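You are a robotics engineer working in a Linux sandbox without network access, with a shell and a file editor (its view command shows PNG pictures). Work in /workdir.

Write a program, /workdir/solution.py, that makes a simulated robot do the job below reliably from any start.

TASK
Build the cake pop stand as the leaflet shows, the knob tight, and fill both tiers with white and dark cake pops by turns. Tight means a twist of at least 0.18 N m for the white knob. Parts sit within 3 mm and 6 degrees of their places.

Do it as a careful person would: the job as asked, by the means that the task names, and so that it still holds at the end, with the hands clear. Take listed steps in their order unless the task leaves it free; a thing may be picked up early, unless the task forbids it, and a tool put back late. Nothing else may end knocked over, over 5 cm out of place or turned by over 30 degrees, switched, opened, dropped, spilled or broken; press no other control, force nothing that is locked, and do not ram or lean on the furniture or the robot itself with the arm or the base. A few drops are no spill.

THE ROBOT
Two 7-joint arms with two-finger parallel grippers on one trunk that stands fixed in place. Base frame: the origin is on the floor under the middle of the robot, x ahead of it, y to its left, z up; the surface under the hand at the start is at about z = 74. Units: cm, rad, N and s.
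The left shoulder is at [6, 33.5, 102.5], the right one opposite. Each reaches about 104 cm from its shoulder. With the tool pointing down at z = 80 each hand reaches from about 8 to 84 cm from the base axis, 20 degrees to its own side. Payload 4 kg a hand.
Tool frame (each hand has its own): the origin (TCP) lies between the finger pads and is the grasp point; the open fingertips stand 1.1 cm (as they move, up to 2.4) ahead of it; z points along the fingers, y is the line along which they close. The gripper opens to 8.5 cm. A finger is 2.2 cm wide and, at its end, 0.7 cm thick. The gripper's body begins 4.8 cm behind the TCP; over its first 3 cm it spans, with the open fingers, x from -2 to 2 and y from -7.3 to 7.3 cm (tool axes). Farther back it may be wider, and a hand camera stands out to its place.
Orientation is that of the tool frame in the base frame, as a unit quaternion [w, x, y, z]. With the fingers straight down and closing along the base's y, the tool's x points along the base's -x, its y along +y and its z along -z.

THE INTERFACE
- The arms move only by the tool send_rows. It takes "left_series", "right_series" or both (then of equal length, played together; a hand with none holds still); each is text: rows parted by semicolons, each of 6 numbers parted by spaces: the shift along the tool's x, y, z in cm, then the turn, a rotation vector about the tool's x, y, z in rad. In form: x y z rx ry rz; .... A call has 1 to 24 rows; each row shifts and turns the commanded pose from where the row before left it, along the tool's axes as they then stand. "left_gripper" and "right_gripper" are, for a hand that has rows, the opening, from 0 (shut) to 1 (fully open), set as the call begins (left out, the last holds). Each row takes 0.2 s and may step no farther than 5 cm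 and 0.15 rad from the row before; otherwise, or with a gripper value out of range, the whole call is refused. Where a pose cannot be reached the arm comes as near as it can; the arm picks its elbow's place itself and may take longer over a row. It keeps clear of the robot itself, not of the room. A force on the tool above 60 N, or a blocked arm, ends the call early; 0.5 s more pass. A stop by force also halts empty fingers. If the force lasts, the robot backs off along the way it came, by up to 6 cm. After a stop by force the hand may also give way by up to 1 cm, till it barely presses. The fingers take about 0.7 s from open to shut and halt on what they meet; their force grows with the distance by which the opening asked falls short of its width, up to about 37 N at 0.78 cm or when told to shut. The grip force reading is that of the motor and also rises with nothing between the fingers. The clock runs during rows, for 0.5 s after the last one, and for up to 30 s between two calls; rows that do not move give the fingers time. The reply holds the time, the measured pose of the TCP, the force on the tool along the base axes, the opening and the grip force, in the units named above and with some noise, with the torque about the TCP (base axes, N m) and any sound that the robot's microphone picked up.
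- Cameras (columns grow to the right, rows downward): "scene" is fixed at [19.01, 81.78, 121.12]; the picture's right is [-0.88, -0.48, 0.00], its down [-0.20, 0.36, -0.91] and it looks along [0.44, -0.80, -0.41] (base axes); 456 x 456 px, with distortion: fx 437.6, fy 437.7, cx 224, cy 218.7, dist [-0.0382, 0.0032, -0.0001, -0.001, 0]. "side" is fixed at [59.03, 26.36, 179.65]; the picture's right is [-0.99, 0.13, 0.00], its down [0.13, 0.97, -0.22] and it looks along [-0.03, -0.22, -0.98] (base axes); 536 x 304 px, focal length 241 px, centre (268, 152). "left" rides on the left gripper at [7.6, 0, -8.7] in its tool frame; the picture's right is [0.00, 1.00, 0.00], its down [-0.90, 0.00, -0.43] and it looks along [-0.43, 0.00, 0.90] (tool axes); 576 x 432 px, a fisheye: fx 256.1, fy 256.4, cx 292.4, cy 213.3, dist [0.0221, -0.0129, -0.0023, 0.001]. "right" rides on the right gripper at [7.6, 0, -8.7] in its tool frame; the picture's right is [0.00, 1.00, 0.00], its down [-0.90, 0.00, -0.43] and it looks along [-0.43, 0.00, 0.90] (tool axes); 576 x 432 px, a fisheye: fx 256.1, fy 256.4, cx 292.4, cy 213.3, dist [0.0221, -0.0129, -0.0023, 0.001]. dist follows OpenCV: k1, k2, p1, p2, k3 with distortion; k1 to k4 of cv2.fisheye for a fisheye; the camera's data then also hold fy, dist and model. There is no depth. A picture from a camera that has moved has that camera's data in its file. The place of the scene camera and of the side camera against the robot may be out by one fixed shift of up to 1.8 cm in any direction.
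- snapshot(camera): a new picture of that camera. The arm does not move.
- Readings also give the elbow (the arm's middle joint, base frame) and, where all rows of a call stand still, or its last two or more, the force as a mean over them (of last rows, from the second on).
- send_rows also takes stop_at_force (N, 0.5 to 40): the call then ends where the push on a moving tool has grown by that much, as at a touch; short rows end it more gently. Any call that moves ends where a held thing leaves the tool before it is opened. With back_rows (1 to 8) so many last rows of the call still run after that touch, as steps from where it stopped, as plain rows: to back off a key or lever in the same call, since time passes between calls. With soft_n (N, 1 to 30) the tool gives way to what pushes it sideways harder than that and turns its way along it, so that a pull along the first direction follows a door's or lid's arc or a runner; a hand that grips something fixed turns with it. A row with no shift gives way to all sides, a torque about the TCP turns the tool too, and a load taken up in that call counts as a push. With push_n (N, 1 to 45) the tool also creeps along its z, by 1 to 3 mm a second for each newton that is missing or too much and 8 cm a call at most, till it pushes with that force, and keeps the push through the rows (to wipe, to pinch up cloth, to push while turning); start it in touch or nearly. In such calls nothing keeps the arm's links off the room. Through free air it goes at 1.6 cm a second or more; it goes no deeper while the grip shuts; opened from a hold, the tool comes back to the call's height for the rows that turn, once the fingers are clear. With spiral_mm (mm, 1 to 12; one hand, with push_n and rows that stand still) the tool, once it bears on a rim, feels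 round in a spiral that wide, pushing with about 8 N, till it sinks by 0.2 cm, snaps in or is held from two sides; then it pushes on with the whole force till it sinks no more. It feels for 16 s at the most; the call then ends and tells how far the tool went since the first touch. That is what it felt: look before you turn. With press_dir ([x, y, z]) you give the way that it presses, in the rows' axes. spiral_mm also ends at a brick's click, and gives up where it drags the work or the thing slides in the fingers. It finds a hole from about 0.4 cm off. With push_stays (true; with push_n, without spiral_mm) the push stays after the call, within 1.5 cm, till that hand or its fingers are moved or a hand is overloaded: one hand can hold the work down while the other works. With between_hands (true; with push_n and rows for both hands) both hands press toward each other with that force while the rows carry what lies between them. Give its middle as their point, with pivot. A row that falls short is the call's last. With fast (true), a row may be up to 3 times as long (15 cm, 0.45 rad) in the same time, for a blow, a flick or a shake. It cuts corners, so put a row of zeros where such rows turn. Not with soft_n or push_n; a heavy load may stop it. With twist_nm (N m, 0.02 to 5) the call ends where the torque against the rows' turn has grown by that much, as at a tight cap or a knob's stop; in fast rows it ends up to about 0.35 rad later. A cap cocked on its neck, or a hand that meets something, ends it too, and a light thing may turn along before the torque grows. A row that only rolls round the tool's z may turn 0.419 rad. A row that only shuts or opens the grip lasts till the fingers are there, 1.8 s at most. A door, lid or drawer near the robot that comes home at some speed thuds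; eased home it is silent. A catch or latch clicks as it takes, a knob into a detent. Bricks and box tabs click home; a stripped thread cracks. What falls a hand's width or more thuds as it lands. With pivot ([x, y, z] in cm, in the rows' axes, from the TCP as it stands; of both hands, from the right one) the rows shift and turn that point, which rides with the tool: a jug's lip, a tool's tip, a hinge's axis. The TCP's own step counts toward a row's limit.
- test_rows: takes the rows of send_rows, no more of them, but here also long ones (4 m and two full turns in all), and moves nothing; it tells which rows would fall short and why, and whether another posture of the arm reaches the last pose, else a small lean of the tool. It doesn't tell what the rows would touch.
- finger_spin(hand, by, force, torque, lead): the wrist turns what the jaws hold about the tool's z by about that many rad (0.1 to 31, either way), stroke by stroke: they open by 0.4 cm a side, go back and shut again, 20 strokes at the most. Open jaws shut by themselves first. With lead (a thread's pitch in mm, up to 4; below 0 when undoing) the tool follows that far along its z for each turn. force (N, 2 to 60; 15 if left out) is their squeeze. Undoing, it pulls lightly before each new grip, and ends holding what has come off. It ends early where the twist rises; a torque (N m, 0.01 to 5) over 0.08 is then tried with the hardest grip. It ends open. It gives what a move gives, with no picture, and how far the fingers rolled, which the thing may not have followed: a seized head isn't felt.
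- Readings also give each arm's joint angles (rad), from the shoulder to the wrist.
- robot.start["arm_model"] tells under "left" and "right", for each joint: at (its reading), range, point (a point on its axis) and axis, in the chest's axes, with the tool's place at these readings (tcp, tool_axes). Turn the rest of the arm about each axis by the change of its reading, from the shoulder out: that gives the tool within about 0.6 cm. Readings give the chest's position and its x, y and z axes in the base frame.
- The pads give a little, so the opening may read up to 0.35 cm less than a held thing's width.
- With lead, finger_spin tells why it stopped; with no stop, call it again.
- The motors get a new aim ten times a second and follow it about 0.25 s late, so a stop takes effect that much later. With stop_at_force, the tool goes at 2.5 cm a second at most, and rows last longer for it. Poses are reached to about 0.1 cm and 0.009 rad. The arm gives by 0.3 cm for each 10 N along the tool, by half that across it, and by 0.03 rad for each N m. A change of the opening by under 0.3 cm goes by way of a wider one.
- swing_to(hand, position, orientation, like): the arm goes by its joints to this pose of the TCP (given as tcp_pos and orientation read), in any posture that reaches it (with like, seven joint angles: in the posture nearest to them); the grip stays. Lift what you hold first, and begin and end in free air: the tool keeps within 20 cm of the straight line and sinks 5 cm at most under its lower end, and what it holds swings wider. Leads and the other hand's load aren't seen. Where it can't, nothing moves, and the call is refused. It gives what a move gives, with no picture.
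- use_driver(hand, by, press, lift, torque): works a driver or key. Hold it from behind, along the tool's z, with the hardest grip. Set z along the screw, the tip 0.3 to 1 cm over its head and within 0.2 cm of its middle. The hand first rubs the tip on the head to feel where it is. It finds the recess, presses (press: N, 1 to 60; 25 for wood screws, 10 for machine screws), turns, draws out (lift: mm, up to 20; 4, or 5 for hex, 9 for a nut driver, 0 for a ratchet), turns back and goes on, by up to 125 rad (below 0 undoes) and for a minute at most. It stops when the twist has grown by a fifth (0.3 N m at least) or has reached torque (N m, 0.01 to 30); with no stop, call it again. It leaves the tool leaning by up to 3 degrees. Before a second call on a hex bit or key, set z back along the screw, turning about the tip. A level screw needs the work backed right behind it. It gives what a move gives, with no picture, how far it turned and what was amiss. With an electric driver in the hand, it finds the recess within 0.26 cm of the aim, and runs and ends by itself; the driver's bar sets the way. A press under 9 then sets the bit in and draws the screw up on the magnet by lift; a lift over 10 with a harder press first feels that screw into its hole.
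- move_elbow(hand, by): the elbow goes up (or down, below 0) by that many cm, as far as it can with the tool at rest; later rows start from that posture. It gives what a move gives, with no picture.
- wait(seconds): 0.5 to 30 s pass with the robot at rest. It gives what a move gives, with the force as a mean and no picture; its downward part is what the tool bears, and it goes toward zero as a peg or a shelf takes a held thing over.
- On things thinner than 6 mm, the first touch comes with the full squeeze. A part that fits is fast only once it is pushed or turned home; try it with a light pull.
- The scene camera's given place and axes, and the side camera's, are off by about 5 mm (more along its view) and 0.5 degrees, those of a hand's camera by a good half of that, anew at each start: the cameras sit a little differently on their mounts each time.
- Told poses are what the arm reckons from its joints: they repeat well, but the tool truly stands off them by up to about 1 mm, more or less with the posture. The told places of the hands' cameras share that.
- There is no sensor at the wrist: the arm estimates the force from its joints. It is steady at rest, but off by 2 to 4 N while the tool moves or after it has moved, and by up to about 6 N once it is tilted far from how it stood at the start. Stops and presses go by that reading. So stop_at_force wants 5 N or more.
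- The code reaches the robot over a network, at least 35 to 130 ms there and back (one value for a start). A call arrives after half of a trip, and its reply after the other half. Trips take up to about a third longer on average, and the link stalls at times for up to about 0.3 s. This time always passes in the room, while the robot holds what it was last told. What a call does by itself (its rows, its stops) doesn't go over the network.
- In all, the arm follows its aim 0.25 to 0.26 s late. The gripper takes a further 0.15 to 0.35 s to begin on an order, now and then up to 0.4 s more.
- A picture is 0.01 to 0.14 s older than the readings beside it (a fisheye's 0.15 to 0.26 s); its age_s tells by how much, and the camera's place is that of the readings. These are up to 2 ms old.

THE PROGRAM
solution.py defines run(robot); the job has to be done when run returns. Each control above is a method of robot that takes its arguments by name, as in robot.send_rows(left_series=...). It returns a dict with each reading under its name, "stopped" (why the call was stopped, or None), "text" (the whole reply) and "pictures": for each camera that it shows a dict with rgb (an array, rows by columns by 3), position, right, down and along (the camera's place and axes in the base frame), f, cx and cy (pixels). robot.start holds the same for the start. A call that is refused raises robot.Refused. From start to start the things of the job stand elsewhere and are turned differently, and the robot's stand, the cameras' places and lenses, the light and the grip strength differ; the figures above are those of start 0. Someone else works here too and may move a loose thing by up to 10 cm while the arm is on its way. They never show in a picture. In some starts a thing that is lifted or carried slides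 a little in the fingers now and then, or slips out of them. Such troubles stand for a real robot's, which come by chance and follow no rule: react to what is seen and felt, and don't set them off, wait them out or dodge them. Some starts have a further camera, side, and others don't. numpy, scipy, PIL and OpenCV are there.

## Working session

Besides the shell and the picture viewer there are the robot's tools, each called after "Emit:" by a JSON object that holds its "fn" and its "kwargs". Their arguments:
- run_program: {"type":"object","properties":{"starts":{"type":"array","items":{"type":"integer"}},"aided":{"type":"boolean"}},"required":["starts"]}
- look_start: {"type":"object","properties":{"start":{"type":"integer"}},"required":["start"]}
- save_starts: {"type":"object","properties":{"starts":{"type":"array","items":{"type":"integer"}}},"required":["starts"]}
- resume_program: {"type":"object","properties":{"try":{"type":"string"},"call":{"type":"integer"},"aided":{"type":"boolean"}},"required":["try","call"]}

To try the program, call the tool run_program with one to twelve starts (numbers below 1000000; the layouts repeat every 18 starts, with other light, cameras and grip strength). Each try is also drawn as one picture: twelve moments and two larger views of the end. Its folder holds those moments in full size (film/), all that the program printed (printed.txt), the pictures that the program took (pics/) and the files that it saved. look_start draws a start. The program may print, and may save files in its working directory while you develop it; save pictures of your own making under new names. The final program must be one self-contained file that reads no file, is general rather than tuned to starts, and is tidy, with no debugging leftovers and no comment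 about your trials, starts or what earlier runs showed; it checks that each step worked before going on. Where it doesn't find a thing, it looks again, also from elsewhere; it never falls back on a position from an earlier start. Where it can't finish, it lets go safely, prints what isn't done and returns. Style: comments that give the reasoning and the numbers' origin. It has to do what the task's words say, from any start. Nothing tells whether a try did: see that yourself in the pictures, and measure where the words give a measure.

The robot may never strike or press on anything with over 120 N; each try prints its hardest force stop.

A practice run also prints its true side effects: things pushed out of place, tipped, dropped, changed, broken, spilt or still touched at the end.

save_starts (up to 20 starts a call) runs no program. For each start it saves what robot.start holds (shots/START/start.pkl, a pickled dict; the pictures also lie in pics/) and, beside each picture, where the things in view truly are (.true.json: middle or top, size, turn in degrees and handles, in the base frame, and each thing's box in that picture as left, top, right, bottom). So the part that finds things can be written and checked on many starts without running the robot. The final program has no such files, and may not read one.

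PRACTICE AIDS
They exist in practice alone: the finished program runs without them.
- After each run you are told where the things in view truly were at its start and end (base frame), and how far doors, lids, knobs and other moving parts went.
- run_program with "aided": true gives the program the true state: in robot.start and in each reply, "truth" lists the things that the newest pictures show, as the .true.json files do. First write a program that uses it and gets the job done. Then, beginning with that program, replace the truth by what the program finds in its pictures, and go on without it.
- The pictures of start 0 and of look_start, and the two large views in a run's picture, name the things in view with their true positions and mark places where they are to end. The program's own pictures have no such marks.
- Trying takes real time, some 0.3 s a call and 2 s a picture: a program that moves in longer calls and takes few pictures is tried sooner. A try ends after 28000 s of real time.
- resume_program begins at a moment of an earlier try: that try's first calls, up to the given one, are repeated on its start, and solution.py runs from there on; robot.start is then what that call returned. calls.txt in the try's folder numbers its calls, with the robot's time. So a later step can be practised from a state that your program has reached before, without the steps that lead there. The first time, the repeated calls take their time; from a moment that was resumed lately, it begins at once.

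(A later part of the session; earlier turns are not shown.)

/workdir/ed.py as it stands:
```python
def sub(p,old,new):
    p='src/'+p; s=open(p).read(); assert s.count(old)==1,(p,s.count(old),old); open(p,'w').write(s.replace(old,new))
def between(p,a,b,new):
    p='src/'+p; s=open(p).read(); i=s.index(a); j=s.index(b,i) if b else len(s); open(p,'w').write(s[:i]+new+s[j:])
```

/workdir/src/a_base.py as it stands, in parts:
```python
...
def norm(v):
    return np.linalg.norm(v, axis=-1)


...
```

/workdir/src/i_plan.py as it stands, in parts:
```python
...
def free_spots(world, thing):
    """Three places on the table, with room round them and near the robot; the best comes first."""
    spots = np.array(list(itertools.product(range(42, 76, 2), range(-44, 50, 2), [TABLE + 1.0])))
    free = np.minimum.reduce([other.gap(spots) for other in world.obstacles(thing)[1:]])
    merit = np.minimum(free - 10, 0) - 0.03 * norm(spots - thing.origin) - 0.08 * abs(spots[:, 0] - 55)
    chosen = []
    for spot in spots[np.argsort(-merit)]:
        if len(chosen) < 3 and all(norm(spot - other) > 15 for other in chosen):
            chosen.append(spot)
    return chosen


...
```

```bash
cd /workdir; cat src/j_job.py | sed -n 346,700p
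```

```text
        print('   entry %.2f' % (ROD_TOP - arm.load.end[2]), touched, arm.force)
        return not touched

    def feel_round(self, arm):
        """A held part that bears on the rod's tip, or jams on it, is worked loose in a spiral."""
        r = arm.send(still(4), push_n=8, spiral_mm=4, press_dir=arm.held.axis.tolist())
        print('   spiral %.2f' % (ROD_TOP - arm.load.end[2]), r, arm.force)

    def lift_off_rod(self, arm):
        arm.feel(arm.pose.shifted((ROD_TOP + 1.4 - arm.load.end[2]) * UP), 20, 0.5)

    def leave_on_rod(self, arm):
        """The tier rolls in the fingers on its way down the rod, so it is turned once more on its seat."""
        seat = self.world.seat(arm.held.kind)
        if seat.kind == 'tier':
            tier = sight_held(arm, arm.look()) or arm.load
            rotation = turn(UP * wrap(bearing(seat.spoke) - bearing(tier.spoke), TAU / 4))
            print('   turn tier %.1f' % np.degrees(turn_vector(rotation)[2]))
            arm.follow(list(glide(arm.pose, arm.pose.turned(rotation, seat.origin)))[1:])
        self.note(self.release(arm, seat))

    def stack(self, arm):
        """The held part down the rod to its seat."""
        kind = arm.held.kind
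        stuck = not self.onto_rod(arm, 1.0)
        for _ in range(4):
            if stuck:
                self.feel_round(arm)
            stuck = self.sink(arm, SEATS[kind], 0.05) > 0.4
            if not stuck:
                return self.leave_on_rod(arm)
        self.lift_off_rod(arm)
        raise Trouble(f'the {NAMES[kind]} does not go down the rod')

    # -------------------------------------------------------------- the knob

    def hold_foot(self, arm):
        pose, cost = pressing_pose(self.world, arm)
        if not np.isfinite(cost):
            raise Trouble(f'the {arm.side} hand has no room to hold the foot')
        arm.grip(0.0)
        self.go(arm, pose.backed(HOVER))
        arm.follow([pose.backed(1.0).shifted(0.3 * UP), pose.shifted(0.7 * UP)], 1.0)
        if not arm.feel(pose.shifted(-0.7 * UP), 6, 0.2):
            arm.follow([pose.backed(HOVER)], 1.0)
            raise Trouble('the foot is not where it was')
        arm.send(still(6), push_n=25, push_stays=True, press_dir=(-UP @ arm.pose.axes).tolist())
        print('   press', (arm.pose.tcp - pose.tcp).round(2), arm.force)

    def start_thread(self, arm):
        """The held knob onto the rod, and far enough round that a light pull no longer lifts it."""
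        def wind(angle, **options):
            arm.send([[0, 0, 0, *angle / 17 * arm.held.axis]] * 17, pivot=arm.held.origin.tolist(), **options)

        self.onto_rod(arm, KNOB_ENTRY)
        for _ in range(2):
            wind(FIRST_WIND, push_n=6, press_dir=arm.held.axis.tolist())
            pressed = arm.pose
            arm.feel(pressed.shifted(0.7 * UP), TOUCH, 0.15)
            print('   pulled %.2f rose %.2f' % (ROD_TOP - arm.load.end[2], arm.pose.tcp[2] - pressed.tcp[2]), arm.force)
            if arm.pose.tcp[2] < pressed.tcp[2] + 0.25:
                knob = Thing('knob', self.world.foot.centre(ROD_TOP - KNOB_ENTRY + PARTS['knob'][1]))
                self.world.things.append(self.release(arm, knob))
                return
            wind(-FIRST_WIND)
            self.feel_round(arm)
        self.lift_off_rod(arm)
        raise Trouble('the knob does not catch the thread')

    def spin(self, arm, grasp):
        """Spins the knob till it resists: it has 5.7 turns to go.  The fingers end open, back at the grasp."""
        for _ in range(4):
            stopped = arm.take(self.robot.finger_spin(hand=arm.side, by=12, force=20, torque=0.3, lead=THREAD_PITCH))
            print('   spin', stopped, arm.joints[6])
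            if stopped:
                break
        arm.grip(KNOB_OPENING)
        arm.roll(-arm.joints[6])
        arm.follow([grasp], 0.5)

    def knob_height(self, arm, grasp):
        """How far the knob stands above its seat, felt with shut fingers on its top."""
        seated = Pose(at_height(grasp.tcp, SEATS['knob'] + PARTS['knob'][1] + fingertip(0)), grasp.axes)
        arm.follow([seated.shifted(1.5 * UP)], 1.0)
        arm.grip(0.0)
        arm.feel(seated.shifted(-0.7 * UP), 6, 0.12)
        height = arm.pose.tcp[2] - seated.tcp[2]
        arm.follow([seated.shifted(1.5 * UP)], 1.0)
        arm.grip(KNOB_OPENING)
        print('   knob height %.2f' % height)
        if arm.feel(grasp, TOUCH):
            raise Trouble('the fingers met something on the way to the knob')
        return height

    def wrench(self, arm):
        """Turns the seated knob on till the pads slip, stroke after stroke; returns the twist that it bears.

        One reading of the twist is off by 0.08 N m, so it takes the mean of twelve, less
        that of as many with open fingers.  With a weak grip each new stroke gains a little.
        """
        def stroke(opening):
            arm.grip(opening)
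            if not 2 * PARTS['knob'][0] - 0.6 < arm.opening:
                raise Trouble('the knob is no longer between the fingers')
            readings = []
            for _ in range(4):
                arm.roll(0.3)
                readings.append(-arm.moment @ arm.pose.ahead)
            arm.grip(KNOB_OPENING)
            arm.roll(-1.2)
            return np.mean(readings)

        # The fingers' force grows with how far the opening asked falls short of the one read, over 1.1 cm.
        arm.grip(0.0)
        tight = arm.opening - 1.1 * HARDEST_GRIP / arm.squeeze if arm.squeeze > HARDEST_GRIP else 0.0
        print('   squeeze', arm.squeeze, tight)
        arm.grip(KNOB_OPENING)
        arm.roll(-0.6)
        idle, twists = np.mean([stroke(KNOB_OPENING) for _ in range(3)]), []
        while len(twists) < 4 or len(twists) < 12 and np.mean(twists[-3:]) < TIGHT:
            twists.append(stroke(tight) - idle)
        print('   twists', np.array(twists))
        return np.mean(twists)

    def tighten(self, arm):
        """Screws the knob on the rod down to its seat."""
        world = self.world
        knob = next(filter(world.on_rod, world.things))
        stances = Stances(world, [arm], knob, HOLDS['knob'], True)
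        move = Move(stances, stances)
        if not np.isfinite(move.cost) or not self.reach(move):
            raise Trouble(f'the {arm.side} hand cannot get at the knob')
        # With their tips 0.8 cm above its seat, the pads hold the knob's bulge all the way down.
        grasp = Pose(at_height(arm.pose.tcp, SEATS['knob'] + 0.8 + fingertip(move.width)), arm.pose.axes)
        try:
            arm.feel(grasp, TOUCH)
            for _ in range(3):
                self.spin(arm, grasp)
                height = self.knob_height(arm, grasp)
                if height < 0.15:       # the wrench's strokes make up for that much
                    break
            if height > 0.35:
                raise Trouble('the knob binds before it is down')
            self.twist = self.wrench(arm)
            print(f'The knob bears a twist of about {self.twist:.2f} N m.')
        finally:
            arm.grip(KNOB_OPENING)
            arm.follow([grasp.backed(5.0)], 1.0)
        world.things.remove(knob)
        world.built.append('knob')

    def screw_on(self, arm):
        """The stand would turn along with the knob, so the other hand holds it down."""
        helper = arm.other
        self.surveyed = False
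        if arm.held:
            self.bring(arm, self.world.seat('knob'))
        else:
            self.go_home(arm)
        self.hold_foot(helper)
        try:
            if arm.held:
                self.start_thread(arm)
            self.tighten(arm)
        finally:
            # Its aim lies 0.8 cm deeper than it stands, for the push.
            lifted = helper.pose.shifted(2.2 * UP)
            helper.follow([lifted, lifted, lifted.backed(HOVER)], 0.8)
        self.go_home(arm)

    # -------------------------------------------------------------- what comes next

    def put(self, arm, goal):
        self.go_home(arm.other)
        self.surveyed = False
        hole = self.world.hole_of(goal)
        if hole:
            self.plant(arm, hole)
        elif not self.world.on_rod(goal):
            self.lay(arm, goal)
        elif goal.kind == 'knob':
            self.screw_on(arm)
        else:
            self.stack(arm)

    def wanted(self):
        """The places that the leaflet's next step fills."""
        world = self.world
        if world.next_part():
            return [world.seat(world.next_part())]
        holes = [hole for hole in world.holes() if hole.colour and not world.filled(hole)]
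        # The far holes go first, so that no hand has to reach over a pop that it has set.
        return [standing_in(hole, hole.colour) for hole in sorted(holes, key=lambda hole: -hole.mouth[0])
                if hole.owner == holes[0].owner and not world.pop_in(hole)]

    def goal_for(self, arm, rest):
        """Where the thing that is still in hand after a trouble can go: its place, or else the table."""
        def easiest(goals):
            costs = [self.stances(arm, goal).costs.min() for goal in goals]
            return goals[np.argmin(costs)] if np.isfinite(min(costs, default=np.inf)) else None

        kind, places = arm.held.kind, [place for place in rests(self.world, arm.load) if not self.world.hole_of(place)]
        goal = easiest([goal for goal in self.wanted() if goal.kind == kind and arm.width > 1 and not rest]) or easiest(places)
        # A stick that is held too steeply to lie gives way once its tip is on the table.
        for pitch in np.radians([30, 42, 54]):
            if not goal and arm.held.is_pop and arm.width > 1:
                arm.held, self.mishaps = Thing(kind, arm.held.origin, [np.sin(pitch), 0, np.cos(pitch)]), MOST_MISHAPS
                goal = easiest(places)
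        if not goal:
            raise Trouble(f'there is no place for the {NAMES[kind]}')
        return goal

    def set_aside(self, thing):
        if thing.toppled:
            return stand_up(self.world, self.arms, thing)
        return relay(self.world, self.arms, Stances(self.world, self.arms, thing, HOLDS[thing.kind], True), None)[0]

    def next_move(self):
        world, goals = self.world, self.wanted()
        spare = [thing for thing in world.things if not (world.hole_of(thing) and world.filled(world.hole_of(thing)))]
        # What lies on the stand, or stands in a wrong hole, would be in the way.
        stand = [world.foot] + [world.seat(kind) for kind in world.built]
        for thing in spare:
            points = thing.beads()[:, :3]
            if points[:, 2].max() > FOOT_TOP and min(solid.gap(points).min() for solid in stand) < 0.8:
                move = self.set_aside(thing)
                if move:
                    return move
        for goal in goals:
            things = [thing for thing in spare if thing.kind == goal.kind]
            move = things and plan(world, self.arms, things, goal)
            if move:
                return move
        # What is needed can't be got at, or the way to its place is blocked, so something has to make room.
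        needed = [thing for thing in spare if thing.kind in [goal.kind for goal in goals]]
        neighbours = [other for other in spare for thing in needed
                      if other is not thing and other.gap(thing.beads()[:, :3]).min() < 5]
        near_foot = [thing for thing in spare if needed and world.foot.gap(at_height(thing.origin, TABLE)) < 8]
        return next(filter(None, map(self.set_aside, neighbours + near_foot)), None)

    def step(self):
        """One move; tells whether there was any to make."""
        world, arm = self.world, self.holder()
        unfinished = next(filter(world.on_rod, world.things), None)
        if arm:
            self.put(arm, self.goal_for(arm, self.mishaps >= MOST_MISHAPS))
        elif unfinished:
            stances = Stances(world, self.arms, unfinished, HOLDS[unfinished.kind], True)
            move = Move(stances, stances)
            if not np.isfinite(move.cost):
                return False
            if unfinished.kind == 'knob':
                self.screw_on(move.arm)
            elif self.take(move):
                self.leave_on_rod(move.arm)
        else:
            move = self.next_move()
            if not move:
                return False
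            u = move.dbg[0]
            print(move.thing.kind, move.thing.origin.round(1), '->', move.goal.origin.round(1), move.arm.side, 'pitch %.0f yaw %.0f style %d cost %.1f' % (np.degrees(np.arctan2(u[0], u[2])), np.degrees(np.arcsin(u[1])), move.dbg[1], move.cost))
            if self.take(move):
                self.put(move.arm, move.goal)
        return True

    @contextlib.contextmanager
    def guarded(self):
        """Tells of a trouble and goes on; later plans shun the pose at which it came."""
        try:
            yield
        except (Trouble, self.robot.Refused) as trouble:
            print(f'Trouble: {trouble}.')
            self.troubles, self.mishaps, self.doubt = self.troubles + 1, self.mishaps + 1, True
            for arm in self.arms:
                if arm.aim and arm.aim is not arm.home:
                    arm.shunned.append(arm.aim)

    def undone(self):
        world = self.world
        holes = [hole for hole in world.holes() if hole.colour and not world.filled(hole)] if world.foot else []
        return ([f'the {NAMES[kind]}' for kind in PARTS if kind not in world.built]
                + [f'a {NAMES[hole.colour]} in the {hole.owner}' for hole in holes])

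    def work(self):
        """Move by move.  After a trouble, and before it believes that nothing is left to do, it looks round."""
        for arm in self.arms:
            with self.guarded():
                arm.swing_home()
        for _ in range(MOST_MOVES):
            with self.guarded():
                if self.doubt:
                    self.survey()
                self.doubt = not self.step()
                self.detour = self.detour + 1 if self.doubt and self.surveyed else 0
            if self.detour and not self.undone() or self.detour == len(DETOURS) or self.troubles > MOST_TROUBLES:
                break

    def set_down(self, arm):
        """The last resort: with the fingers down over free table, and lower till something touches."""
        self.go_home(arm)
        spot = free_spots(self.world, arm.load)[0]
        self.go(arm, arm.within_reach(Pose(at_height(spot, arm.home.tcp[2]), arm.home.axes)))
        arm.feel(Pose(at_height(arm.pose.tcp, TABLE), arm.pose.axes), TOUCH, 0.5)
        arm.let_go(arm.width + RELEASE)
        arm.follow([arm.pose.backed(HOVER)], 1.0)

    def finish(self):
        """Puts down what is still in hand, takes the hands away and tells what isn't done."""
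        for put_down in (lambda arm: self.put(arm, self.goal_for(arm, True)), self.set_down):
            if self.holder():
                with self.guarded():
                    put_down(self.holder())
        for arm in self.arms:
            with self.guarded():
                self.go_home(arm)
        undone = self.undone()
        # A knob that runs free reads about 0.05 N m.
        if 'knob' in self.world.built and self.twist < 0.08:
            undone.append('the knob may not be tight')
        print('Not done: ' + ', '.join(undone) + '.' if undone else 'The stand is built and filled.')


def run(robot):
    job = Job(robot)
    job.work()
    job.finish()
```

```bash
cd /workdir; cat t_fall.py; cat src/dev_zdrop.py; cat t_mock.py | head -120
```

```text
"""Planner mock with fallen parts."""
from t_mock import *
import t_mock, io, contextlib, re
rng=np.random.default_rng(int(sys.argv[1]))
def prepare(w):
    for i,t in enumerate(w.things):
        if t.kind in('column','collar','knob'):
            for _ in range(999):
                p=np.array([rng.uniform(28,80),rng.uniform(-10,66),0]); p[2]=w.floor(p+90*UP); P=resting_poses(t.kind,p); g=P[rng.integers(1,len(P))]
                if min(o.gap(g.beads()[:,:3]).min() for o in w.obstacles(t))>-.01: w.things[i]=g; break
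Job.tighten=lambda s,a:(s.world.built.append('knob'),setattr(s.world,'things',[]),setattr(s,'twist',.3))
Job.undone=lambda s:[k for k in PARTS if k not in s.world.built]
G['MOST_MOVES']=16
for n in sys.argv[2:]:
    b=io.StringIO()
    with contextlib.redirect_stdout(b): mock(int(n),prepare,True)
    L=b.getvalue().split('\n'); o=[]
    for l in L[1:]:
        m=re.match(r'(\w+) \[(.*)\] -> \[(.*)\] (\w)\w+ pitch (\S+) yaw \S+ style (\d) cost (\S+)',l)
        if m:
            a,c=[np.array(x.split(),float) for x in (m[2],m[3])]
            if c[2]<80 or float(m[7])>6: o.append('%s(%.0f,%.0f,%.1f>%.1f)%s p%s s%s c%s'%(m[1][:4],*a,c[2],m[4],m[5],m[6],m[7]))
        elif l and 'filled' not in l and (not o or o[-1]!=l): o.append(l)
    sys.stdout.write(n+' '+L[0][L[0].rindex('['):]+' '+' | '.join(o)[:420]+'\n'); sys.stdout.flush()


# Development only: lets go of things on their way, to practise the recovery.
_CHANCES, _STOP = dict(column=0.6, tier=0.7, collar=0.8, knob=0.9), True
_go, _drops, _init2 = Job.go, {}, Job.__init__


def _init3(self, robot):
    rng = np.random.default_rng(int(robot.start['pictures']['left']['rgb'].sum()))
    for key, chance in _CHANCES.items():
        _drops[key] = [rng.uniform(0.1, 1.1) for _ in range(int(chance + rng.random()))]
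    _init2(self, robot)
    self._rng = rng


def _dropping_go(self, arm, pose):
    import sys
    key = arm.held and ('pop' if arm.held.is_pop else arm.held.kind)
    if key and _drops.get(key) and sys._getframe(1).f_code.co_name == 'bring' and (key != 'pop' or self._rng.random() < 0.35):
        share = _drops[key].pop()
        legs = route(arm, pose, self.world.obstacles() + [OtherHand(arm.other)])
        poses = [leg[i] for leg in legs for i in [*range(3, len(leg), 3), -1]]
        cut = max(int(share * len(poses)), 1)
        arm.send(arm.rows(poses[:cut], 4.0))
        where, arm.held = arm.load.end, None
        arm.send(arm.rows(poses[cut:cut + 1], 4.0) + still(3), **{f'{arm.side}_gripper': (arm.width + 1) / OPEN})
        arm.aim = None
        raise Trouble(f'DEV let go of the {key} at {where.round(0)}')
    _go(self, arm, pose)


def _stop(self, arm):
    raise KeyError('DEV stop: knob started')


Job.__init__, Job.go = _init3, _dropping_go
if _STOP:
    Job.tighten = _stop
"""Job logic with perfect sight and a kinematic robot."""
from dev import *
import dev, builtins, traceback
G=dev.__dict__
class Mock:
    class Refused(Exception): pass
    def __init__(s):
        s.p={'left':Pose([42,17,108.],DOWN),'right':Pose([49,-22,105.],DOWN)}; s.o={'left':8.5,'right':8.5}; s.t=0; s.job=None; s.start=s.reply(); s.worst=0
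    def reply(s,**k):
        r=dict(stopped=None,text='',t=s.t)
        for h,p in s.p.items():
            r.update({h+'_tcp_pos':p.tcp.copy(),h+'_orientation':np.roll(Rotation.from_matrix(p.axes).as_quat(),1),h+'_grip_width':s.o[h],h+"_joint angles":EASY_JOINTS,h+'_wrist_force':[0,0,0],h+'_moment':[0,0,0],h+'_grasp_force':30})
        r.update(k); return r
    def swing_to(s,hand,position,orientation,like):
        s.p[hand]=Pose(position,Rotation.from_quat(np.roll(orientation,-1)).as_matrix()); s.t+=7; return s.reply()
    def finger_spin(s,hand,by,**k):
        s.t+=50; return s.reply(**{'fingers rolled':12,'stopped':'tight'})
    def send_rows(s,**k):
        for h in s.p:
            if h+'_series' not in k: continue
            rows=np.array([[float(x) for x in r.split()] for r in k[h+'_series'].split(';')]); assert len(rows)<=24 and norm(rows[:,:3]).max()<=5 and norm(rows[:,3:5]).max()<=.15 and abs(rows[:,5]).max()<=.419
            s.t+=.7+.2*len(rows); arm=s.job.arms[h=='right']
            for r in rows:
                p=s.p[h]; pv=np.array(k.get('pivot',[0,0,0.])); R=turn(r[3:]); s.p[h]=Pose(p.tcp+p.axes@(r[:3]+pv-R@pv),p.axes@R)
                w,ro,be,tw=arm.posture(s.p[h]); 
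                if norm(w-arm.shoulder)>72 or abs(tw)>2.95 or be>2.0 or abs(ro)>2.5: s.bad.add('%s st%.0f r%.1f b%.1f t%.1f'%(h[0],norm(w-arm.shoulder),ro,be,tw))
            if h+'_gripper' in k:
                g=k[h+'_gripper']; assert 0<=g<=1; s.o[h]=g*8.5 if g else s.width.get(h,0)
        return s.reply(stopped='torque' if 'twist_nm' in k else None)
class V:
    def __init__(s,arm): s.position=arm.pose.to_room(CAMERA_PLACE[None])[0]
def load_world(n,W):
    sl,th=pickle.load(open('v/world%d.pkl'%n,'rb'))
    W.foot,W.block,W.tray,W.leaflet,W.cup=[None if v is None else c(*v) for c,v in zip((Foot,Block,Tray,Leaflet,Cup),sl)]; W.things=[Thing(*t) for t in th]
def survey(s):
    s.look_round()
    if not s.world.foot: load_world(s.n,s.world); s.prepare(s.world)
    s.surveyed=True
_reach,_feel=Job.reach,Arm.feel
def reach(s,m): s.robot.width={m.arm.side:m.width}; return _reach(s,m)
def sink(s,arm,floor,slack): arm.follow([arm.pose.shifted((floor-arm.load.end[2])*UP)],.4); return 0
Job.survey,Job.reach,Job.sink,Job.calibrate=survey,reach,sink,lambda *a:0
Arm.look=lambda s:V(s); Arm.feel=lambda s,p,f,pace=.4:pace==.15 or _feel(s,p,f,pace) or f==6
Job.wrench=lambda *a:.35
G.update(resight=lambda t,v,w:Thing(t.kind,t.origin,t.axis,t.spoke),sight_held=lambda a,v:a.load,sight_stick=lambda p,v,w:p,sight_slab=lambda s,v,w:s,sight_hole=lambda h,v:h.mouth,hide_thing=lambda *a:0)
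def mock(n,prepare=lambda w:0,verbose=False):
    out=[]; G['print']=lambda *a:out.append(' '.join(map(str,a)))
    r=Mock(); r.bad=set(); r.width={}; j=r.job=Job(r); j.n=n; j.prepare=prepare; t0=time.time()
    try: j.work(); j.finish()
    except Exception: out.append(traceback.format_exc())
    mv=[o for o in out if ' -> ' in o]
    print(n,'moves',len(mv),'t %.0f cpu %.0f'%(r.t,time.time()-t0),[o for o in out if o[0]!=' ' and ' -> ' not in o],sorted(r.bad)[::max(1,len(r.bad)//3)],flush=True)
    if verbose: print('\n'.join(o for o in out if o[0]!=' '))
if __name__=='__main__':
    for n in sys.argv[1:]:
        if n!='v': mock(int(n),verbose='v' in sys.argv)
```

```bash
cd /workdir; export OMP_NUM_THREADS=1; cat > /tmp/e1.py <<'EOF'
from ed import *
sub('src/i_plan.py','''    """Three places on the table, with room round them and near the robot; the best comes first."""
''','''    """Three places on the table, with room round them and near the robot; the best comes first.

    A pop stays near where it is.  A part goes toward the middle, where both hands reach it.
    """
''')
sub('src/i_plan.py','''    merit = np.minimum(free - 10, 0) - 0.03 * norm(spots - thing.origin) - 0.08 * abs(spots[:, 0] - 55)
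''','''    remote = 0.03 * norm(spots - thing.origin) if thing.is_pop else 0.1 * abs(spots[:, 1] - thing.origin[1] / 3)
    merit = np.minimum(free - 10, 0) - remote - 0.08 * abs(spots[:, 0] - 55)
''')
EOF
PYTHONPATH=. python3 /tmp/e1.py; (timeout 500 python3 t_fall.py 1 10 4 9 11 13 15 > /tmp/f1.txt 2>&1 &) ; timeout 500 python3 t_fall.py 2 16 12 3 5 7 > /tmp/f2.txt 2>&1; sleep 20; cat /tmp/f1.txt /tmp/f2.txt
```

```text
10 [] colu(54,64,75.5>78.0)l p45 s1 c2.8 | coll(56,-8,78.7>75.2)r p37 s1 c4.6 | knob(69,31,75.4>75.4)l p-90 s2 c6.9 | knob(42,24,75.4>77.0)r p45 s1 c3.0 | knob(54,-44,77.0>77.0)r p0 s0 c0.9 | knob(68,-38,77.0>77.0)r p0 s0 c0.9 | knob(70,-44,77.0>77.0)r p0 s0 c0.9 | knob(56,-44,77.0>77.0)r p0 s0 c0.9 | knob(56,-44,77.0>77.0)r p0 s0 c0.9 | knob(56,-44,77.0>77.0)r p0 s0 c0.9 | knob(56,-44,77.0>77.0)r p0 s0 c0.9 | knob(56,-44,
4 [] Not done: column, tier, collar, knob.
9 [] whit(68,5,75.6>75.6)l p-112 s0 c3.6 | colu(65,29,75.9>75.5)l p60 s1 c3.5 | colu(46,28,75.5>78.0)r p45 s1 c2.5 | coll(36,64,75.1>75.2)l p-52 s4 c9.0 | Trouble: the brass collar does not fit its place as it is held. | knob(54,-3,75.4>77.0)l p45 s3 c6.6
11 [] colu(74,-8,79.1>75.5)r p60 s3 c6.9 | colu(46,20,75.5>78.0)r p45 s1 c2.4 | coll(51,-5,75.1>75.2)l p45 s1 c4.6 | knob(60,55,75.4>77.0)l p37 s3 c5.1
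13 [] colu(40,53,75.5>75.5)l p90 s1 c3.8 | colu(47,4,75.5>78.0)l p-45 s1 c2.6 | coll(35,52,75.1>75.1)l p135 s1 c4.4 | coll(46,42,75.1>75.2)l p37 s1 c3.5 | Not done: knob.
16 [] knob(67,5,78.2>77.0)l p-60 s4 c8.2 | colu(40,13,75.5>75.5)r p75 s1 c3.3 | colu(42,18,75.5>78.0)r p45 s1 c2.8 | coll(32,35,75.1>75.1)l p110 s1 c5.9 | coll(42,34,75.1>75.2)r p30 s1 c3.9
12 [] knob(62,21,78.2>75.4)l p110 s1 c4.2 | colu(42,42,75.5>78.0)l p-45 s1 c3.3 | coll(57,1,78.7>75.2)l p-45 s4 c6.3 | knob(42,10,75.4>77.0)l p-45 s1 c3.7
3 [] colu(60,62,75.5>78.0)l p45 s1 c2.7 | coll(48,4,75.1>75.2)l p45 s1 c4.6 | knob(47,28,75.4>77.0)l p-52 s1 c4.3
5 [] colu(68,12,75.5>78.0)r p45 s1 c3.6 | coll(33,-2,75.1>75.2)l p-60 s4 c10.7 | Trouble: the brass collar does not fit its place as it is held. | Not done: knob.
7 [] colu(71,38,75.9>78.0)l p45 s1 c3.0 | coll(49,29,75.1>75.2)l p37 s3 c5.7 | knob(55,43,75.4>77.0)l p-60 s1 c5.6Traceback (most recent call last):
  File "/tmp/e1.py", line 2, in <module>
    sub('src/i_plan.py','''    """Three places on the table, with room round them and near the robot; the best comes first."""
    ~~~^^^^^^^^^^^^^^^^^^^^^^^^^^^^^^^^^^^^^^^^^^^^^^^^^^^^^^^^^^^^^^^^^^^^^^^^^^^^^^^^^^^^^^^^^^^^^^^^^^^^^^^^^^^^^^^^^^^^^^^
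    ''','''    """Three places on the table, with room round them and near the robot; the best comes first.
    ^^^^^^^^^^^^^^^^^^^^^^^^^^^^^^^^^^^^^^^^^^^^^^^^^^^^^^^^^^^^^^^^^^^^^^^^^^^^^^^^^^^^^^^^^^^^^^^^^^^^^^^
    ...<2 lines>...
        """
        ^^^
    ''')
    ^^^^
  File "/workdir/ed.py", line 2, in sub
    p='src/'+p; s=open(p).read(); assert s.count(old)==1,(p,s.count(old),old); open(p,'w').write(s.replace(old,new))
                  ~~~~^^^
FileNotFoundError: [Errno 2] No such file or directory: 'src/src/i_plan.py'
```

```bash
cd /workdir; cat src/g_find.py
```

```text
# ------------------------------------------------------------------ finding things

CELL = 0.25
GRID = np.stack(np.meshgrid(np.arange(20, 100, CELL), np.arange(-54, 82, CELL), [0.0], indexing='ij'), -1)[:, :, 0]


def trust(view, points):
    """Near and steep views count most."""
    sight = view.position - points
    distance = norm(sight)
    return ramp(sight[..., 2] / distance, 0.4, 0.9) * np.minimum(25 / distance, 1.2) ** 2


def fuse(views, points, score):
    """The mean over the views of score(view, points), which is NaN where a view can't tell."""
    total, weights = 0.0, 0.15      # a lone poor view is not believed
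    for view in views:
        value = score(view, points)
        weight = trust(view, points) * np.isfinite(value)
        total, weights = total + weight * np.nan_to_num(value), weights + weight
    return total / weights


def woodiness(view, points):
    return ramp(view.read(WARM, points), 0.2, 0.45)


def best_patch(plan, depth_inside, band, yaws=(0.0,)):
    """Where a shape best fits the plan: high within `band` of its border, low just outside.

    depth_inside(x, y) tells how far inside the shape a point lies.  Returns score, x, y, yaw.
    """
    x, y = np.mgrid[-18:18 + CELL:CELL, -18:18 + CELL:CELL]
    found = []
    for yaw in yaws:
        depth = depth_inside(x * np.cos(yaw) + y * np.sin(yaw), y * np.cos(yaw) - x * np.sin(yaw))
        inside, outside = (depth > 0.1) & (depth < band), (depth < -0.2) & (depth > -0.3 - min(band, 1))
        score = cv2.filter2D(np.float32(plan), -1, np.float32(inside / inside.sum() - outside / outside.sum()))
        cell = np.unravel_index(score.argmax(), score.shape)
        found.append((score[cell], *GRID[cell][:2], yaw))
    return max(found)


def best_rectangle(plan, half, band):
    return best_patch(plan, lambda x, y: np.minimum(half[0] - abs(x), half[1] - abs(y)), band,
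                      np.radians(np.arange(-90, 90, 3)))


def best_disc(plan, radius):
    return best_patch(plan, lambda x, y: radius - np.hypot(x, y), radius)[:3]


def hole_pattern_yaw(views, centre, ring, count, up=UP):
    """The bearing of one of `count` holes that are spread evenly round a centre: each is dark, or has a pop in it."""
    yaws = np.radians(np.arange(0, 360 / count, 1.0))
    spokes = heading(yaws[:, None] + np.arange(count) * TAU / count) @ shortest_turn(UP, up).T

    def darkness(view, points):
        round_it = (view.read(LIGHT, points - 0.7 * spokes) + view.read(LIGHT, points + 0.7 * spokes)) / 2
        return 1 - view.read(LIGHT, points) / round_it

    def ball(view, points):
        return ball_votes(view, points.reshape(-1, 3)).max(0).reshape(points.shape[:-1])

    mouths = centre + ring * spokes
    balls = fuse(views, mouths + (STICK_LENGTH - HOLE_DEPTH) * UP, ball)
    return yaws[np.maximum(fuse(views, mouths, darkness), balls).sum(1).argmax()]


def near_views(views, point, count=5):
    """The views that show a point best."""
    merits = [trust(view, point) * view.sees(point + 1.5 * heading(np.arange(6) * TAU / 6)).mean() for view in views]
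    return [views[i] for i in np.argsort(merits)[::-1][:count] if merits[i] > 0.03]


def find_wood(views):
    """The foot, the drying block and the leaflet; None for what isn't seen."""
    plan = fuse(views, GRID + (FOOT_TOP + 0.4) * UP, woodiness)
    foot = block = leaflet = None
    score, x, y = best_disc(plan, FOOT_RADIUS)
    if score > 0.5:
        centre = np.array([x, y, FOOT_TOP])
        near = near_views(views, centre)
        yaw = wrap(hole_pattern_yaw(near, centre, FOOT_HOLE_RING, 6) - np.pi / 2, TAU / 6)
        foot, _ = fit_slab(Foot(x, y, yaw), near)
        plan[norm(GRID - foot.middle) < FOOT_RADIUS + 1] = 0
    score, *place = best_rectangle(plan, BLOCK_HALF, 9)
    if score > 0.4:
        block, _ = fit_slab(Block(*place), near_views(views, np.array([*place[:2], BLOCK_TOP])))
        plan[np.all(abs(block.local(GRID)) < BLOCK_HALF + 1, -1)] = 0
    score, x, y = best_disc(plan, TIER_RADIUS)
    if score > 0.55:
        plan[norm(GRID - [x, y, 0]) < TIER_RADIUS + 1] = 0
    # The two brown pictures of the leaflet's lowest row are 20 cm apart, and at this
    # height they lie 1.9 cm behind its lower edge.
    score, x, y, yaw = best_patch(plan, lambda x, y: 2.8 - np.hypot(1.4 * x, abs(y) - 10), 3,
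                                  np.radians(np.arange(-24, 25, 3)))
    if score > 0.35:
        leaflet = Leaflet(x - 1.9 * np.cos(yaw), y - 1.9 * np.sin(yaw), yaw)
        leaflet, _ = fit_slab(leaflet, near_views(views, leaflet.printed(0, 5)), (0.7, 0.7, 0.05), (9, 6, 4, 2.5))
    return foot, block, leaflet


def find_tray(views):
    """The tray, by its dark rim; the wooden things have dark edges too, and are left out."""
    points = GRID + (TRAY_RIM - 0.3) * UP
    wood = ndimage.binary_dilation(fuse(views, points, woodiness) > 0.3, iterations=5)
    plan = fuse(views, points, lambda view, points: 1 - view.read(LIGHT, points))
    ridge = np.clip(ndimage.white_tophat(plan, 7), 0, 0.15) / 0.15
    score, *place = best_rectangle(ridge * ~wood, TRAY_HALF, 0.6)
    if score > 0.15:
        return fit_slab(Tray(*place), near_views(views, np.array([*place[:2], TRAY_FLOOR])), reaches=(4, 2.5, 2))[0]


def find_cup(views):
    """The cup is the one blue thing: blue from its unglazed foot up to its rim."""
    def blueness(view, points):
        return np.fmin(*(ramp(view.read(WARM, points + z * UP), -0.06, -0.14) for z in (TABLE + 3, CUP_TOP - 0.3)))

    score, x, y = best_disc(fuse(views, GRID, blueness), CUP_RADIUS)
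    if score > 0.1:
        near = near_views(views, np.array([x, y, CUP_TOP - 4]), 3)
        return fit_slab(Cup(x, y, 0.0), near, (2, 2, 1e-3), (20, 12, 6, 3))[0]


def peaks(score, least, count, gap=2.0):
    """The places of the highest local maxima in a plan."""
    tops = np.argwhere((score == ndimage.maximum_filter(score, int(2 * gap / CELL))) & (score > least))
    return [GRID[tuple(cell)] for cell in sorted(tops, key=lambda cell: -score[tuple(cell)])[:count]]


def bright_disc(view, points, radius):
    """How well a plan shows a white disc that is brighter than its surroundings on every side."""
    light = view.read(LIGHT, points)
    steps = []
    for way in heading(np.arange(12) * TAU / 12)[:, :2] / CELL:
        inner, outer = (np.roll(light, np.int32(np.round(-way * r)), (0, 1)) for r in (radius - 0.5, radius + 0.5))
        steps.append(np.clip(np.log(inner / outer) / 0.15, -1, 1))
    colour = ndimage.gaussian_filter(view.read(WARM, points), 2, truncate=2)
    return np.mean(steps, 0) * ramp(abs(colour), 0.13, 0.07)


BALL_SIZES = np.geomspace(7, 36, 10)        # radii in pixels


def ball_maps(view):
    """For white and for dark, and for each of BALL_SIZES: how much each pixel looks like a ball's middle."""
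    light, warm, yellow, _ = view.channels
    cream = ramp(warm, 0.04, 0.10) * ramp(warm, 0.42, 0.28) * ramp(light, 0.35, 0.5)
    # A dark ball is taken together with its white swirl.
    brown = ramp(light, 0.58, 0.42) * ramp(warm, 0.1, 0.2) * ramp(yellow, 0.09, 0.03)
    brown = cv2.morphologyEx(np.float32(brown), cv2.MORPH_CLOSE, disc_kernel(7))
    maps = np.zeros((2, len(BALL_SIZES)) + view.size, np.float32)
    for i, size in enumerate(BALL_SIZES):
        reach = int(1.5 * size)
        distance = np.hypot(*np.mgrid[-reach:reach + 1, -reach:reach + 1]) / size
        inside, ring = distance < 0.95, (distance > 1.15) & (distance < 1.5)
        kernel = np.float32(inside / inside.sum() - ring / ring.sum())
        shows = cv2.filter2D(np.float32(view.free), -1, np.float32(inside / inside.sum())) > 0.85
        for j, plane in enumerate((cream * (1 - brown), brown)):
            maps[j, i] = np.where(shows, cv2.filter2D(np.float32(plane * view.free), -1, kernel), np.nan)
    return maps


def ball_votes(view, points):
    """Both colours' scores for a ball at each point; NaN out of view."""
    if view.ball_maps is None:
        view.ball_maps = np.float16(ball_maps(view))
    column, row = np.int32(view.project(points).round()).T
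    size = view.focal[0] * BALL_RADIUS / norm(points - view.position)
    level = np.int32(np.interp(size, BALL_SIZES, np.arange(len(BALL_SIZES))).round())
    return np.float32(view.ball_maps[:, level, row.clip(0, view.size[0] - 1), column.clip(0, view.size[1] - 1)])


def find_balls(views, world, count):
    """Up to `count` balls of each colour, as (colour, centre, score).

    A ball has to show at the same place in the room, and in the right size, from two
    sides.  Once it is found, the pixels it covers no longer vote, so that rays through two
    different balls can't make up a third.
    """
    layers = []
    for z in np.arange(TABLE + BALL_RADIUS, TIER_TOP + STICK_LENGTH, 0.7):
        points = GRID[::2, ::2].reshape(-1, 3) + z * UP
        liked = sum(np.nan_to_num(ball_votes(view, points)).max(0) > 0.25 for view in views)
        layers.append(points[liked >= 2])
    points = np.concatenate(layers)
    # A ball is clear of the fixtures, and only over the foot and the block can it be high up.
    holders = [slab.gap(points * [1, 1, 0] + TABLE * UP) for slab in (world.foot, world.block) if slab]
    upheld = (points[:, 2] < BLOCK_TOP + 2.5 * BALL_RADIUS) | (np.min(holders, 0) < 1.5)
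    points = points[upheld & (world.room(points) > BALL_RADIUS - 0.7)]
    votes = np.array([ball_votes(view, points) for view in views])
    weights = np.array([trust(view, points) + 0.05 for view in views]) * np.isfinite(votes[:, 0])
    votes, wanted, balls = np.nan_to_num(votes), np.array([count, count]), []
    while wanted.any() and len(points):
        score = np.sum(votes * weights[:, None], 0) / (weights.sum(0) + 0.5)
        score *= (np.sum((votes > 0.25) & (weights[:, None] > 0), 0) >= 2) & (wanted[:, None] > 0)
        colour, best = np.unravel_index(score.argmax(), score.shape)
        if score[colour, best] < 0.17:
            break
        centre = points[best]
        balls.append((COLOURS[colour], centre, score[colour, best]))
        wanted[colour] -= 1
        weights[:, norm(points - centre) < 2.3] = 0
        for i, view in enumerate(views):
            sight = centre - view.position
            weights[i, angle_between(points - view.position, sight) < 1.2 * BALL_RADIUS / norm(sight)] = 0
    return balls


def directions(count):
    """Unit vectors spread evenly over the sphere."""
    z = np.linspace(-1, 1, count)
    return heading(np.arange(count) * np.pi * (3 - np.sqrt(5))) * np.sqrt(1 - z * z)[:, None] + z[:, None] * UP


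def stick_scores(views, world, centre, axes, balls):
    """For each axis, how well a thin white line runs that way from a ball."""
    points = centre + np.linspace(2.1, STICK_LENGTH - 0.3, 12)[:, None] * axes[:, None]

    def ridge(view, points):
        aside = 0.5 * unit(np.cross(axes[:, None], points - view.position))
        light, warm = ([view.read(channel, points + side * aside) for side in (0, 1, -1)] for channel in (LIGHT, WARM))
        brighter = np.log(light[0] / np.maximum(*light[1:]))
        whiter = np.minimum(*warm[1:]) - warm[0]
        value = np.clip(np.maximum(brighter / 0.08, whiter / 0.15), -0.3, 1)
        return np.where(over_balls(points, balls, view) | world.hides(view, points), np.nan, value)

    return fuse(views, points, ridge).mean(1)


def find_stick(views, world, centre, balls):
    """The axis of the stick on a loose ball, and its score."""
    axes = directions(12000)
    gaps = world.room(centre + np.linspace(2, STICK_LENGTH, 9)[:, None] * axes[:, None]).min(1)
    # A loose stick goes through nothing, and rests on something.  It points up only where
    # it leans on the foot or the block, and then by 45 degrees at most.
    possible = (gaps > -0.2) & (axes[:, 2] < 0.7)
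    axes, afloat = axes[possible], ramp(abs(gaps[possible] - STICK_RADIUS), 0, 2.0) ** 0.5
    scores = stick_scores(views, world, centre, axes, balls) * (1 - 0.4 * afloat)
    return axes[scores.argmax()], scores.max()


def fit_ball(colour, centre, views, spread=(0.4, 0.4, 0.4), reaches=(6, 4, 2.5, 2)):
    return Fit(views, lambda origin, view: Thing(colour, origin).ball_edges(view), centre, spread, reaches)


def find_pops(views, world):
    """The cake pops, five of each colour at most."""
    balls = []
    for colour, centre, score in find_balls(views, world, 7):
        fit = fit_ball(colour, centre, near_views(views, centre))
        # Patches of print or shade can pass for a ball's colour, but have no round outline.
        if fit.support > 0.4:
            balls.append((score * fit.support, Thing(colour, fit.values)))
    balls = [ball for _, ball in sorted(balls, key=lambda pair: -pair[0])]
    balls = [ball for colour in COLOURS for ball in [ball for ball in balls if ball.kind == colour][:5]]
    pops = []
    for ball in balls:
        hole, near = world.hole_of(ball), near_views(views, ball.origin)
        if hole:
            # A ball's height shows less well than the hole's depth tells it.
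            centre = at_height(ball.origin, hole.ball[2]) if ball.origin[2] < hole.ball[2] + 0.5 else ball.origin
            pops.append(Thing(ball.kind, centre, hole.mouth - hole.depth * UP - centre))
            continue
        # Shade under a ball makes it seem up to 0.4 cm higher than it lies.
        lying = at_height(ball.origin, world.floor(ball.origin) + BALL_RADIUS)
        if norm(lying - ball.origin) < 0.55:
            ball.origin = fit_ball(ball.kind, lying, near, (0.3, 0.3, 1e-3), (3, 2)).values
        axis, _ = find_stick(near, world, ball.origin, [other.origin for other in balls])
        pops.append(Thing(ball.kind, ball.origin, axis))
    return pops


def still_stands(pop, views):
    """Whether any one near view shows a ball of the pop's colour where it stood."""
    points = pop.origin + np.vstack([np.zeros(3), 0.4 * heading(np.arange(6) * TAU / 6)])
    return any(np.any(ball_votes(view, points)[COLOURS.index(pop.kind)] > 0.55) for view in near_views(views, pop.origin))


def tier_at(middle, up, views):
    """The tier with the middle of its underside there, turned as its holes show."""
    tier = Thing('tier', middle + PARTS['tier'][1] * up, -up)
    yaw = hole_pattern_yaw(views, tier.at(HUB_HEIGHT), TIER_HOLE_RING, 4, up)
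    return Thing('tier', tier.origin, -up, shortest_turn(UP, up) @ heading(yaw))


def best_of(fits):
    return max(fits, key=lambda pair: pair[1].support * ramp(pair[1].seen, 10, 30))


def find_tier(views, world):
    """The loose tier, or None.  After a fall it may lean on the tray's rim, the foot or the column."""
    plan = fuse(views, GRID + (FOOT_TOP + 0.4) * UP, woodiness)
    # Over other wood the plan tells nothing, but some of the tier always stands out beyond it.
    plan[world.room(GRID + (FOOT_TOP - 0.3) * UP) < 0.3] = 0.5
    place = np.array([*best_disc(plan, TIER_RADIUS)[1:], TABLE + 2.0])
    near = near_views(views, place)
    if not near:
        return None
    tier, fit = fit_thing(tier_at(at_height(place, TABLE + 0.2), UP, near), near, [0.5, 0.5, 0.3, 1e-4, 1e-4, 0.05])
    print('   tier', place, tier.origin, fit.seen, '%.2f' % fit.support)
    if fit.support < 0.6:
        guesses = [tier_at(*world.bed(place + shift, TIER_RADIUS), near) for shift in level_patch(1, 1).reshape(-1, 3)]
        tier, fit = best_of([(tier, fit)] + [fit_thing(guess, near, [0.6] * 3 + [0.1] * 3, (9, 6, 4, 2.5, 2)) for guess in guesses])
        print('   tilted tier', tier.origin, tier.axis, fit.seen, '%.2f' % fit.support)
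    return tier if fit.support > 0.4 else None


def resting_poses(kind, place):
    """How a small part may rest on a flat place: on an end, or on its side."""
    radius, length = PARTS[kind]
    # Only the knob's two ends differ.  The others count as pointing away from the robot.
    axes = np.vstack([-UP, heading(np.radians(np.arange(-75, 90, 30)))])
    return [Thing(kind, place + (length / 2 if axis[2] else radius) * UP - length / 2 * axis, axis)
            for axis in ([*axes, *-axes] if kind == 'knob' else axes)]


def find_part(kind, views, world):
    """The column, the collar or the knob; None if it isn't seen."""
    radius, length = PARTS[kind]

    def likeness(view, points):
        if kind == 'collar':
            return ndimage.gaussian_filter(ramp(view.read(YELLOW, points), 0.2, 0.45), 3, truncate=2)
        return bright_disc(view, points, radius - 0.25 * (kind == 'knob'))

    def is_free(thing):
        return all(other.gap(thing.at(length / 2)) > 0.45 for other in world.obstacles()[1:])

    # Its highest face shows best, and that is about as high whether it stands or lies.
    faces = GRID + (world.floor(GRID + ROD_TOP * UP)[..., None] + length / 2 + radius) * UP
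    found = []
    for place in peaks(fuse(views, faces, likeness) * (world.room(faces) > 0), 0.2, 4):
        place = at_height(place, world.floor(place + ROD_TOP * UP))
        middle = place + radius * UP
        near = near_views([view for view in views if not world.hides(view, middle)], middle)
        if near:
            thing, fit = best_of(fit_thing(guess, near, [0.4, 0.4, 1e-3, 1e-3, 1e-3, 0.25])
                                 for guess in resting_poses(kind, place))
            # It may also lean on something.
            leaning_thing, free_fit = fit_thing(thing, near, [0.3, 0.3, 0.4, 0.2, 0.2, 0.2])
            print('   part', kind, thing.at(length / 2), thing.axis, fit.seen, '%.2f' % fit.support, leaning_thing.at(length / 2), leaning_thing.axis, '%.2f' % free_fit.support)
            found.append((leaning_thing, free_fit) if free_fit.support > fit.support + 0.15 else (thing, fit))
    # The knob passes for the column with a support of up to 0.5; the column is found first.
    found = [(thing, fit) for thing, fit in found if fit.support > 0.53 and is_free(thing)]
    return best_of(found)[0] if found else None


def find_on_rod(kind, views, world):
    """A part that sits on the rod, or None."""
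    guess = world.seat(kind)
    near = near_views(views, guess.origin)
    if kind == 'tier':
        guess = tier_at(guess.end, UP, near)
    thing, fit = fit_thing(guess, near, [0.1, 0.1, 0.4, 1e-3, 1e-3, 0.02], (9, 6, 4, 2.5, 2))
    print('   on rod', kind, fit.values.round(2), fit.seen, '%.2f' % fit.support)
    # The hub and the collar under it pass for the knob with a support of up to 0.47.
    return thing if fit.support > 0.57 else None


# ------------------------------------------------------------------ second looks

def hide_thing(view, thing):
    if thing.is_pop:
        view.hide(ball_outline(thing.origin, BALL_RADIUS, view, 16, None, 0).points)
        view.hide(np.vstack([edge.points for edge in flanks(thing.origin, thing.end, STICK_RADIUS, view, 2, None, 0)]))
    else:
        view.hide(thing.beads()[:, :3])


def resight(thing, view, world):
    """A resting thing anew from one close picture, or None if it is no longer there.

    What it rests on gives its height, which one picture could not.
    """
    def outline(values, view):
        edges = placed(values).ball_edges(view) if thing.is_pop else placed(values).outline(view)
        return [edge.only(~world.hides(view, edge.points)) for edge in edges]

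    def placed(values):
        return thing.nudged(np.array([*values[:2], 0, 0, 0, values[2]]))

    fit = Fit([view], outline, np.zeros(3), [0.4, 0.4, 0.06], (9, 6, 4, 2.5, 2))
    print('   resight', thing.kind, fit.values.round(2), fit.seen, '%.2f' % fit.support)
    if fit.seen < 12 or fit.support < 0.4 or norm(fit.values[:2]) > 0.9:
        return None
    seen, hole = placed(fit.values), world.hole_of(thing)
    if hole:
        return Thing(seen.kind, seen.origin, hole.mouth - hole.depth * UP - seen.origin)
    if seen.is_pop:
        balls = [other.origin for other in world.things if other.is_pop]
        axis, score = find_stick([view], world, seen.origin, balls)
        print('   lying stick %.2f was %.2f' % (score, stick_scores([view], world, seen.origin, seen.axis[None], balls)[0]), 'turned %.1f' % np.degrees(angle_between(axis, seen.axis)), (axis - seen.axis).round(2))
        if score > max(stick_scores([view], world, seen.origin, seen.axis[None], balls)[0] + 0.15, 0.4):
            return Thing(seen.kind, seen.origin, axis)
    return seen


def sight_held(arm, view):
    """The held thing as the hand's camera shows it, or None.

    Between the pads a thing can slide, pivot and roll, but it stays in the middle.  One
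    picture tells depth poorly, so a shift is put down to the thing's weight where it can be.
    """
    load, sideways = arm.load, arm.pose.axes[:, 1]
    down = unit(sideways * sideways[2] - UP)
    lever = load.origin - arm.pose.tcp - (fingertip(arm.width) - 1) * arm.pose.ahead

    def placed(values):
        slide, drift, pivot, roll = values
        shift = slide * down + drift * np.cross(sideways, down) + turn(pivot * sideways) @ lever - lever
        return load.nudged(np.concatenate([shift, pivot * sideways + roll * load.axis]))

    def outline(values, view):
        return placed(values).ball_edges(view) if load.is_pop else placed(values).outline(view)

    def merit(fit):
        return fit.support * ramp(fit.seen, 6, 14) - 0.15 * norm(fit.values[:2]) - 0.5 * abs(fit.values[2])

    def best_fit(slides, drifts, pivots, spread):
        # The tier's hub rolls by up to 10 degrees as the fingers shut.
        starts = itertools.product(slides, drifts, pivots, (0, -0.15, 0.15) if load.kind == 'tier' else (0,))
        return max((Fit([view], outline, start, spread, swell=1.5 if load.is_pop else 0.5) for start in starts), key=merit)

    # A grasp is off by about 0.1 cm in any direction; three times that is a slide.
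    fit = best_fit([0], [0], [0], [0.1, 0.1, 0.004, 0.06])
    print('   held', load.kind, fit.values.round(2), fit.error.round(2), fit.seen, '%.2f %.2f' % (fit.support, fit.swell))
    if fit.support < 0.55 or norm(fit.values[:2]) > 0.3:
        slid = best_fit([0, 0.5, 1.0], [0], [0], [0.25, 0.08, 0.004, 0.06])
        print('   slid?', slid.values.round(2), slid.error.round(2), slid.seen, '%.2f %.2f' % (slid.support, slid.swell))
        fit = slid if merit(slid) > merit(fit) - 0.05 else fit
    if fit.support < 0.5:
        # A ball looks the same however it has pivoted.
        ball = load.is_pop and arm.width > 1
        loose = best_fit([0, 0.5, 1.0], [-0.5, 0, 0.5], [0] if ball else [-0.25, 0, 0.25],
                         [0.25, 0.25, 0.004 if ball else 0.1, 0.06])
        print('   loose?', loose.values.round(2), loose.error.round(2), loose.seen, '%.2f %.2f' % (loose.support, loose.swell))
        fit = loose if merit(loose) > merit(fit) + 0.15 else fit
    if merit(fit) > 0.3:
        return placed(fit.values)


def sight_stick(pop, view, world):
    """A held pop with its stick as the picture shows it, or None.  The tip has to show against wood."""
    if not view.mark_wood(pop.end):
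        return None
    axes = directions(120000)
    axes = axes[angle_between(axes, pop.axis) < 0.35]
    balls = [thing.origin for thing in world.things + [pop] if thing.is_pop]
    tips = pop.origin + STICK_LENGTH * axes
    sights = unit(tips - view.position)
    aside = unit(np.cross(axes, sights))
    onward = np.cross(sights, aside)

    points = pop.origin + np.linspace(3, STICK_LENGTH - 0.3, 10)[:, None, None] * axes
    light, warm = ([view.read(channel, points + 0.45 * side * aside) for side in (0, 1, -1)] for channel in (LIGHT, WARM))
    whiter = (np.minimum(*warm[1:]) - warm[0]) / 0.3
    # Against the table the shaft is lighter or darker, as the light falls.
    apart = np.maximum(light[0] - np.maximum(*light[1:]), np.minimum(*light[1:]) - light[0]) / 0.12
    evidence = np.clip(np.maximum(whiter, apart * (abs(warm[0]) < 0.25)), 0, 1)
    evidence[over_balls(points, balls, view)] = np.nan
    shaft = np.nansum(evidence, 0) / (np.isfinite(evidence).sum(0) + 1)

    # The stick ends where there is wood all round it.
    last = [tips - distance * onward for distance in (0, 0.2, 0.4)]
    past = [tips + 0.42 * (np.cos(angle) * onward + np.sin(angle) * aside) for angle in (-1.4, -0.7, 0, 0, 0.7, 1.4)]
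    ending = np.nan_to_num(view.read(NOT_WOOD, np.array(last)).mean(0) - view.read(NOT_WOOD, np.array(past)).mean(0))

    # Other sticks are in view too, so the farther it has turned, the clearer it has to show.
    best = np.argmax(shaft + ending - 2 * angle_between(axes, pop.axis))
    guess = Thing(pop.kind, pop.origin, axes[best])

    def placed(values):
        return guess.nudged(np.concatenate([np.zeros(3), guess.frame[:, :2] @ values]))

    fit = Fit([view], lambda values, view: placed(values).tip_edges(view), np.zeros(2), [0.03, 0.03], (3, 2.5, 2))
    print('   stick', '%.2f %.2f' % (shaft[best], ending[best]), fit.values.round(3), fit.seen, '%.2f %.2f' % (fit.support, fit.swell), 'turned %.1f' % np.degrees(angle_between(placed(fit.values).axis, pop.axis)))
    if shaft[best] > 0.35 and ending[best] > 0.45 and fit.support > 0.55:
        return placed(fit.values)


def sight_slab(slab, view, world):
    """The foot or the block anew from one picture, or None if it is no longer there."""
    for thing in world.things + [world.seat(kind) for kind in world.built]:
        hide_thing(view, thing)
    seen, fit = fit_slab(slab, [view], (0.4, 0.4, 0.02), (9, 6, 4, 2.5, 2))
    print('   slab', (seen.values - slab.values).round(2), fit.seen, '%.2f' % fit.support)
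    return seen if fit.support > 0.4 else None


def sight_hole(hole, view):
    """A hole's mouth by the middle of its dark spot, or None.  The dark begins 0.15 cm down, under the countersink."""
    shifts = level_patch(1.0, 0.04)
    light = view.read(LIGHT, hole.mouth - 0.15 * UP + shifts)
    if np.isfinite(light).mean() < 0.4:
        return None
    shade = np.nan_to_num(1 - light / np.nanmedian(light))
    smooth = ndimage.gaussian_filter(shade, 2.5)
    darkest = np.unravel_index(np.argmax(smooth - 0.1 * norm(shifts) ** 2), smooth.shape)
    spot = norm(shifts - shifts[darkest])
    weights = np.maximum(shade - 0.55 * smooth[darkest], 0) * (spot < 0.45)
    if smooth[darkest] > 0.25 and norm(shifts[darkest]) < 0.75 and np.isfinite(light[spot < 0.25]).all():
        print('   hole', np.average(shifts.reshape(-1, 3), 0, weights.ravel()).round(2), '%.2f' % smooth[darkest])
        return hole.mouth + np.average(shifts.reshape(-1, 3), 0, weights.ravel())
```

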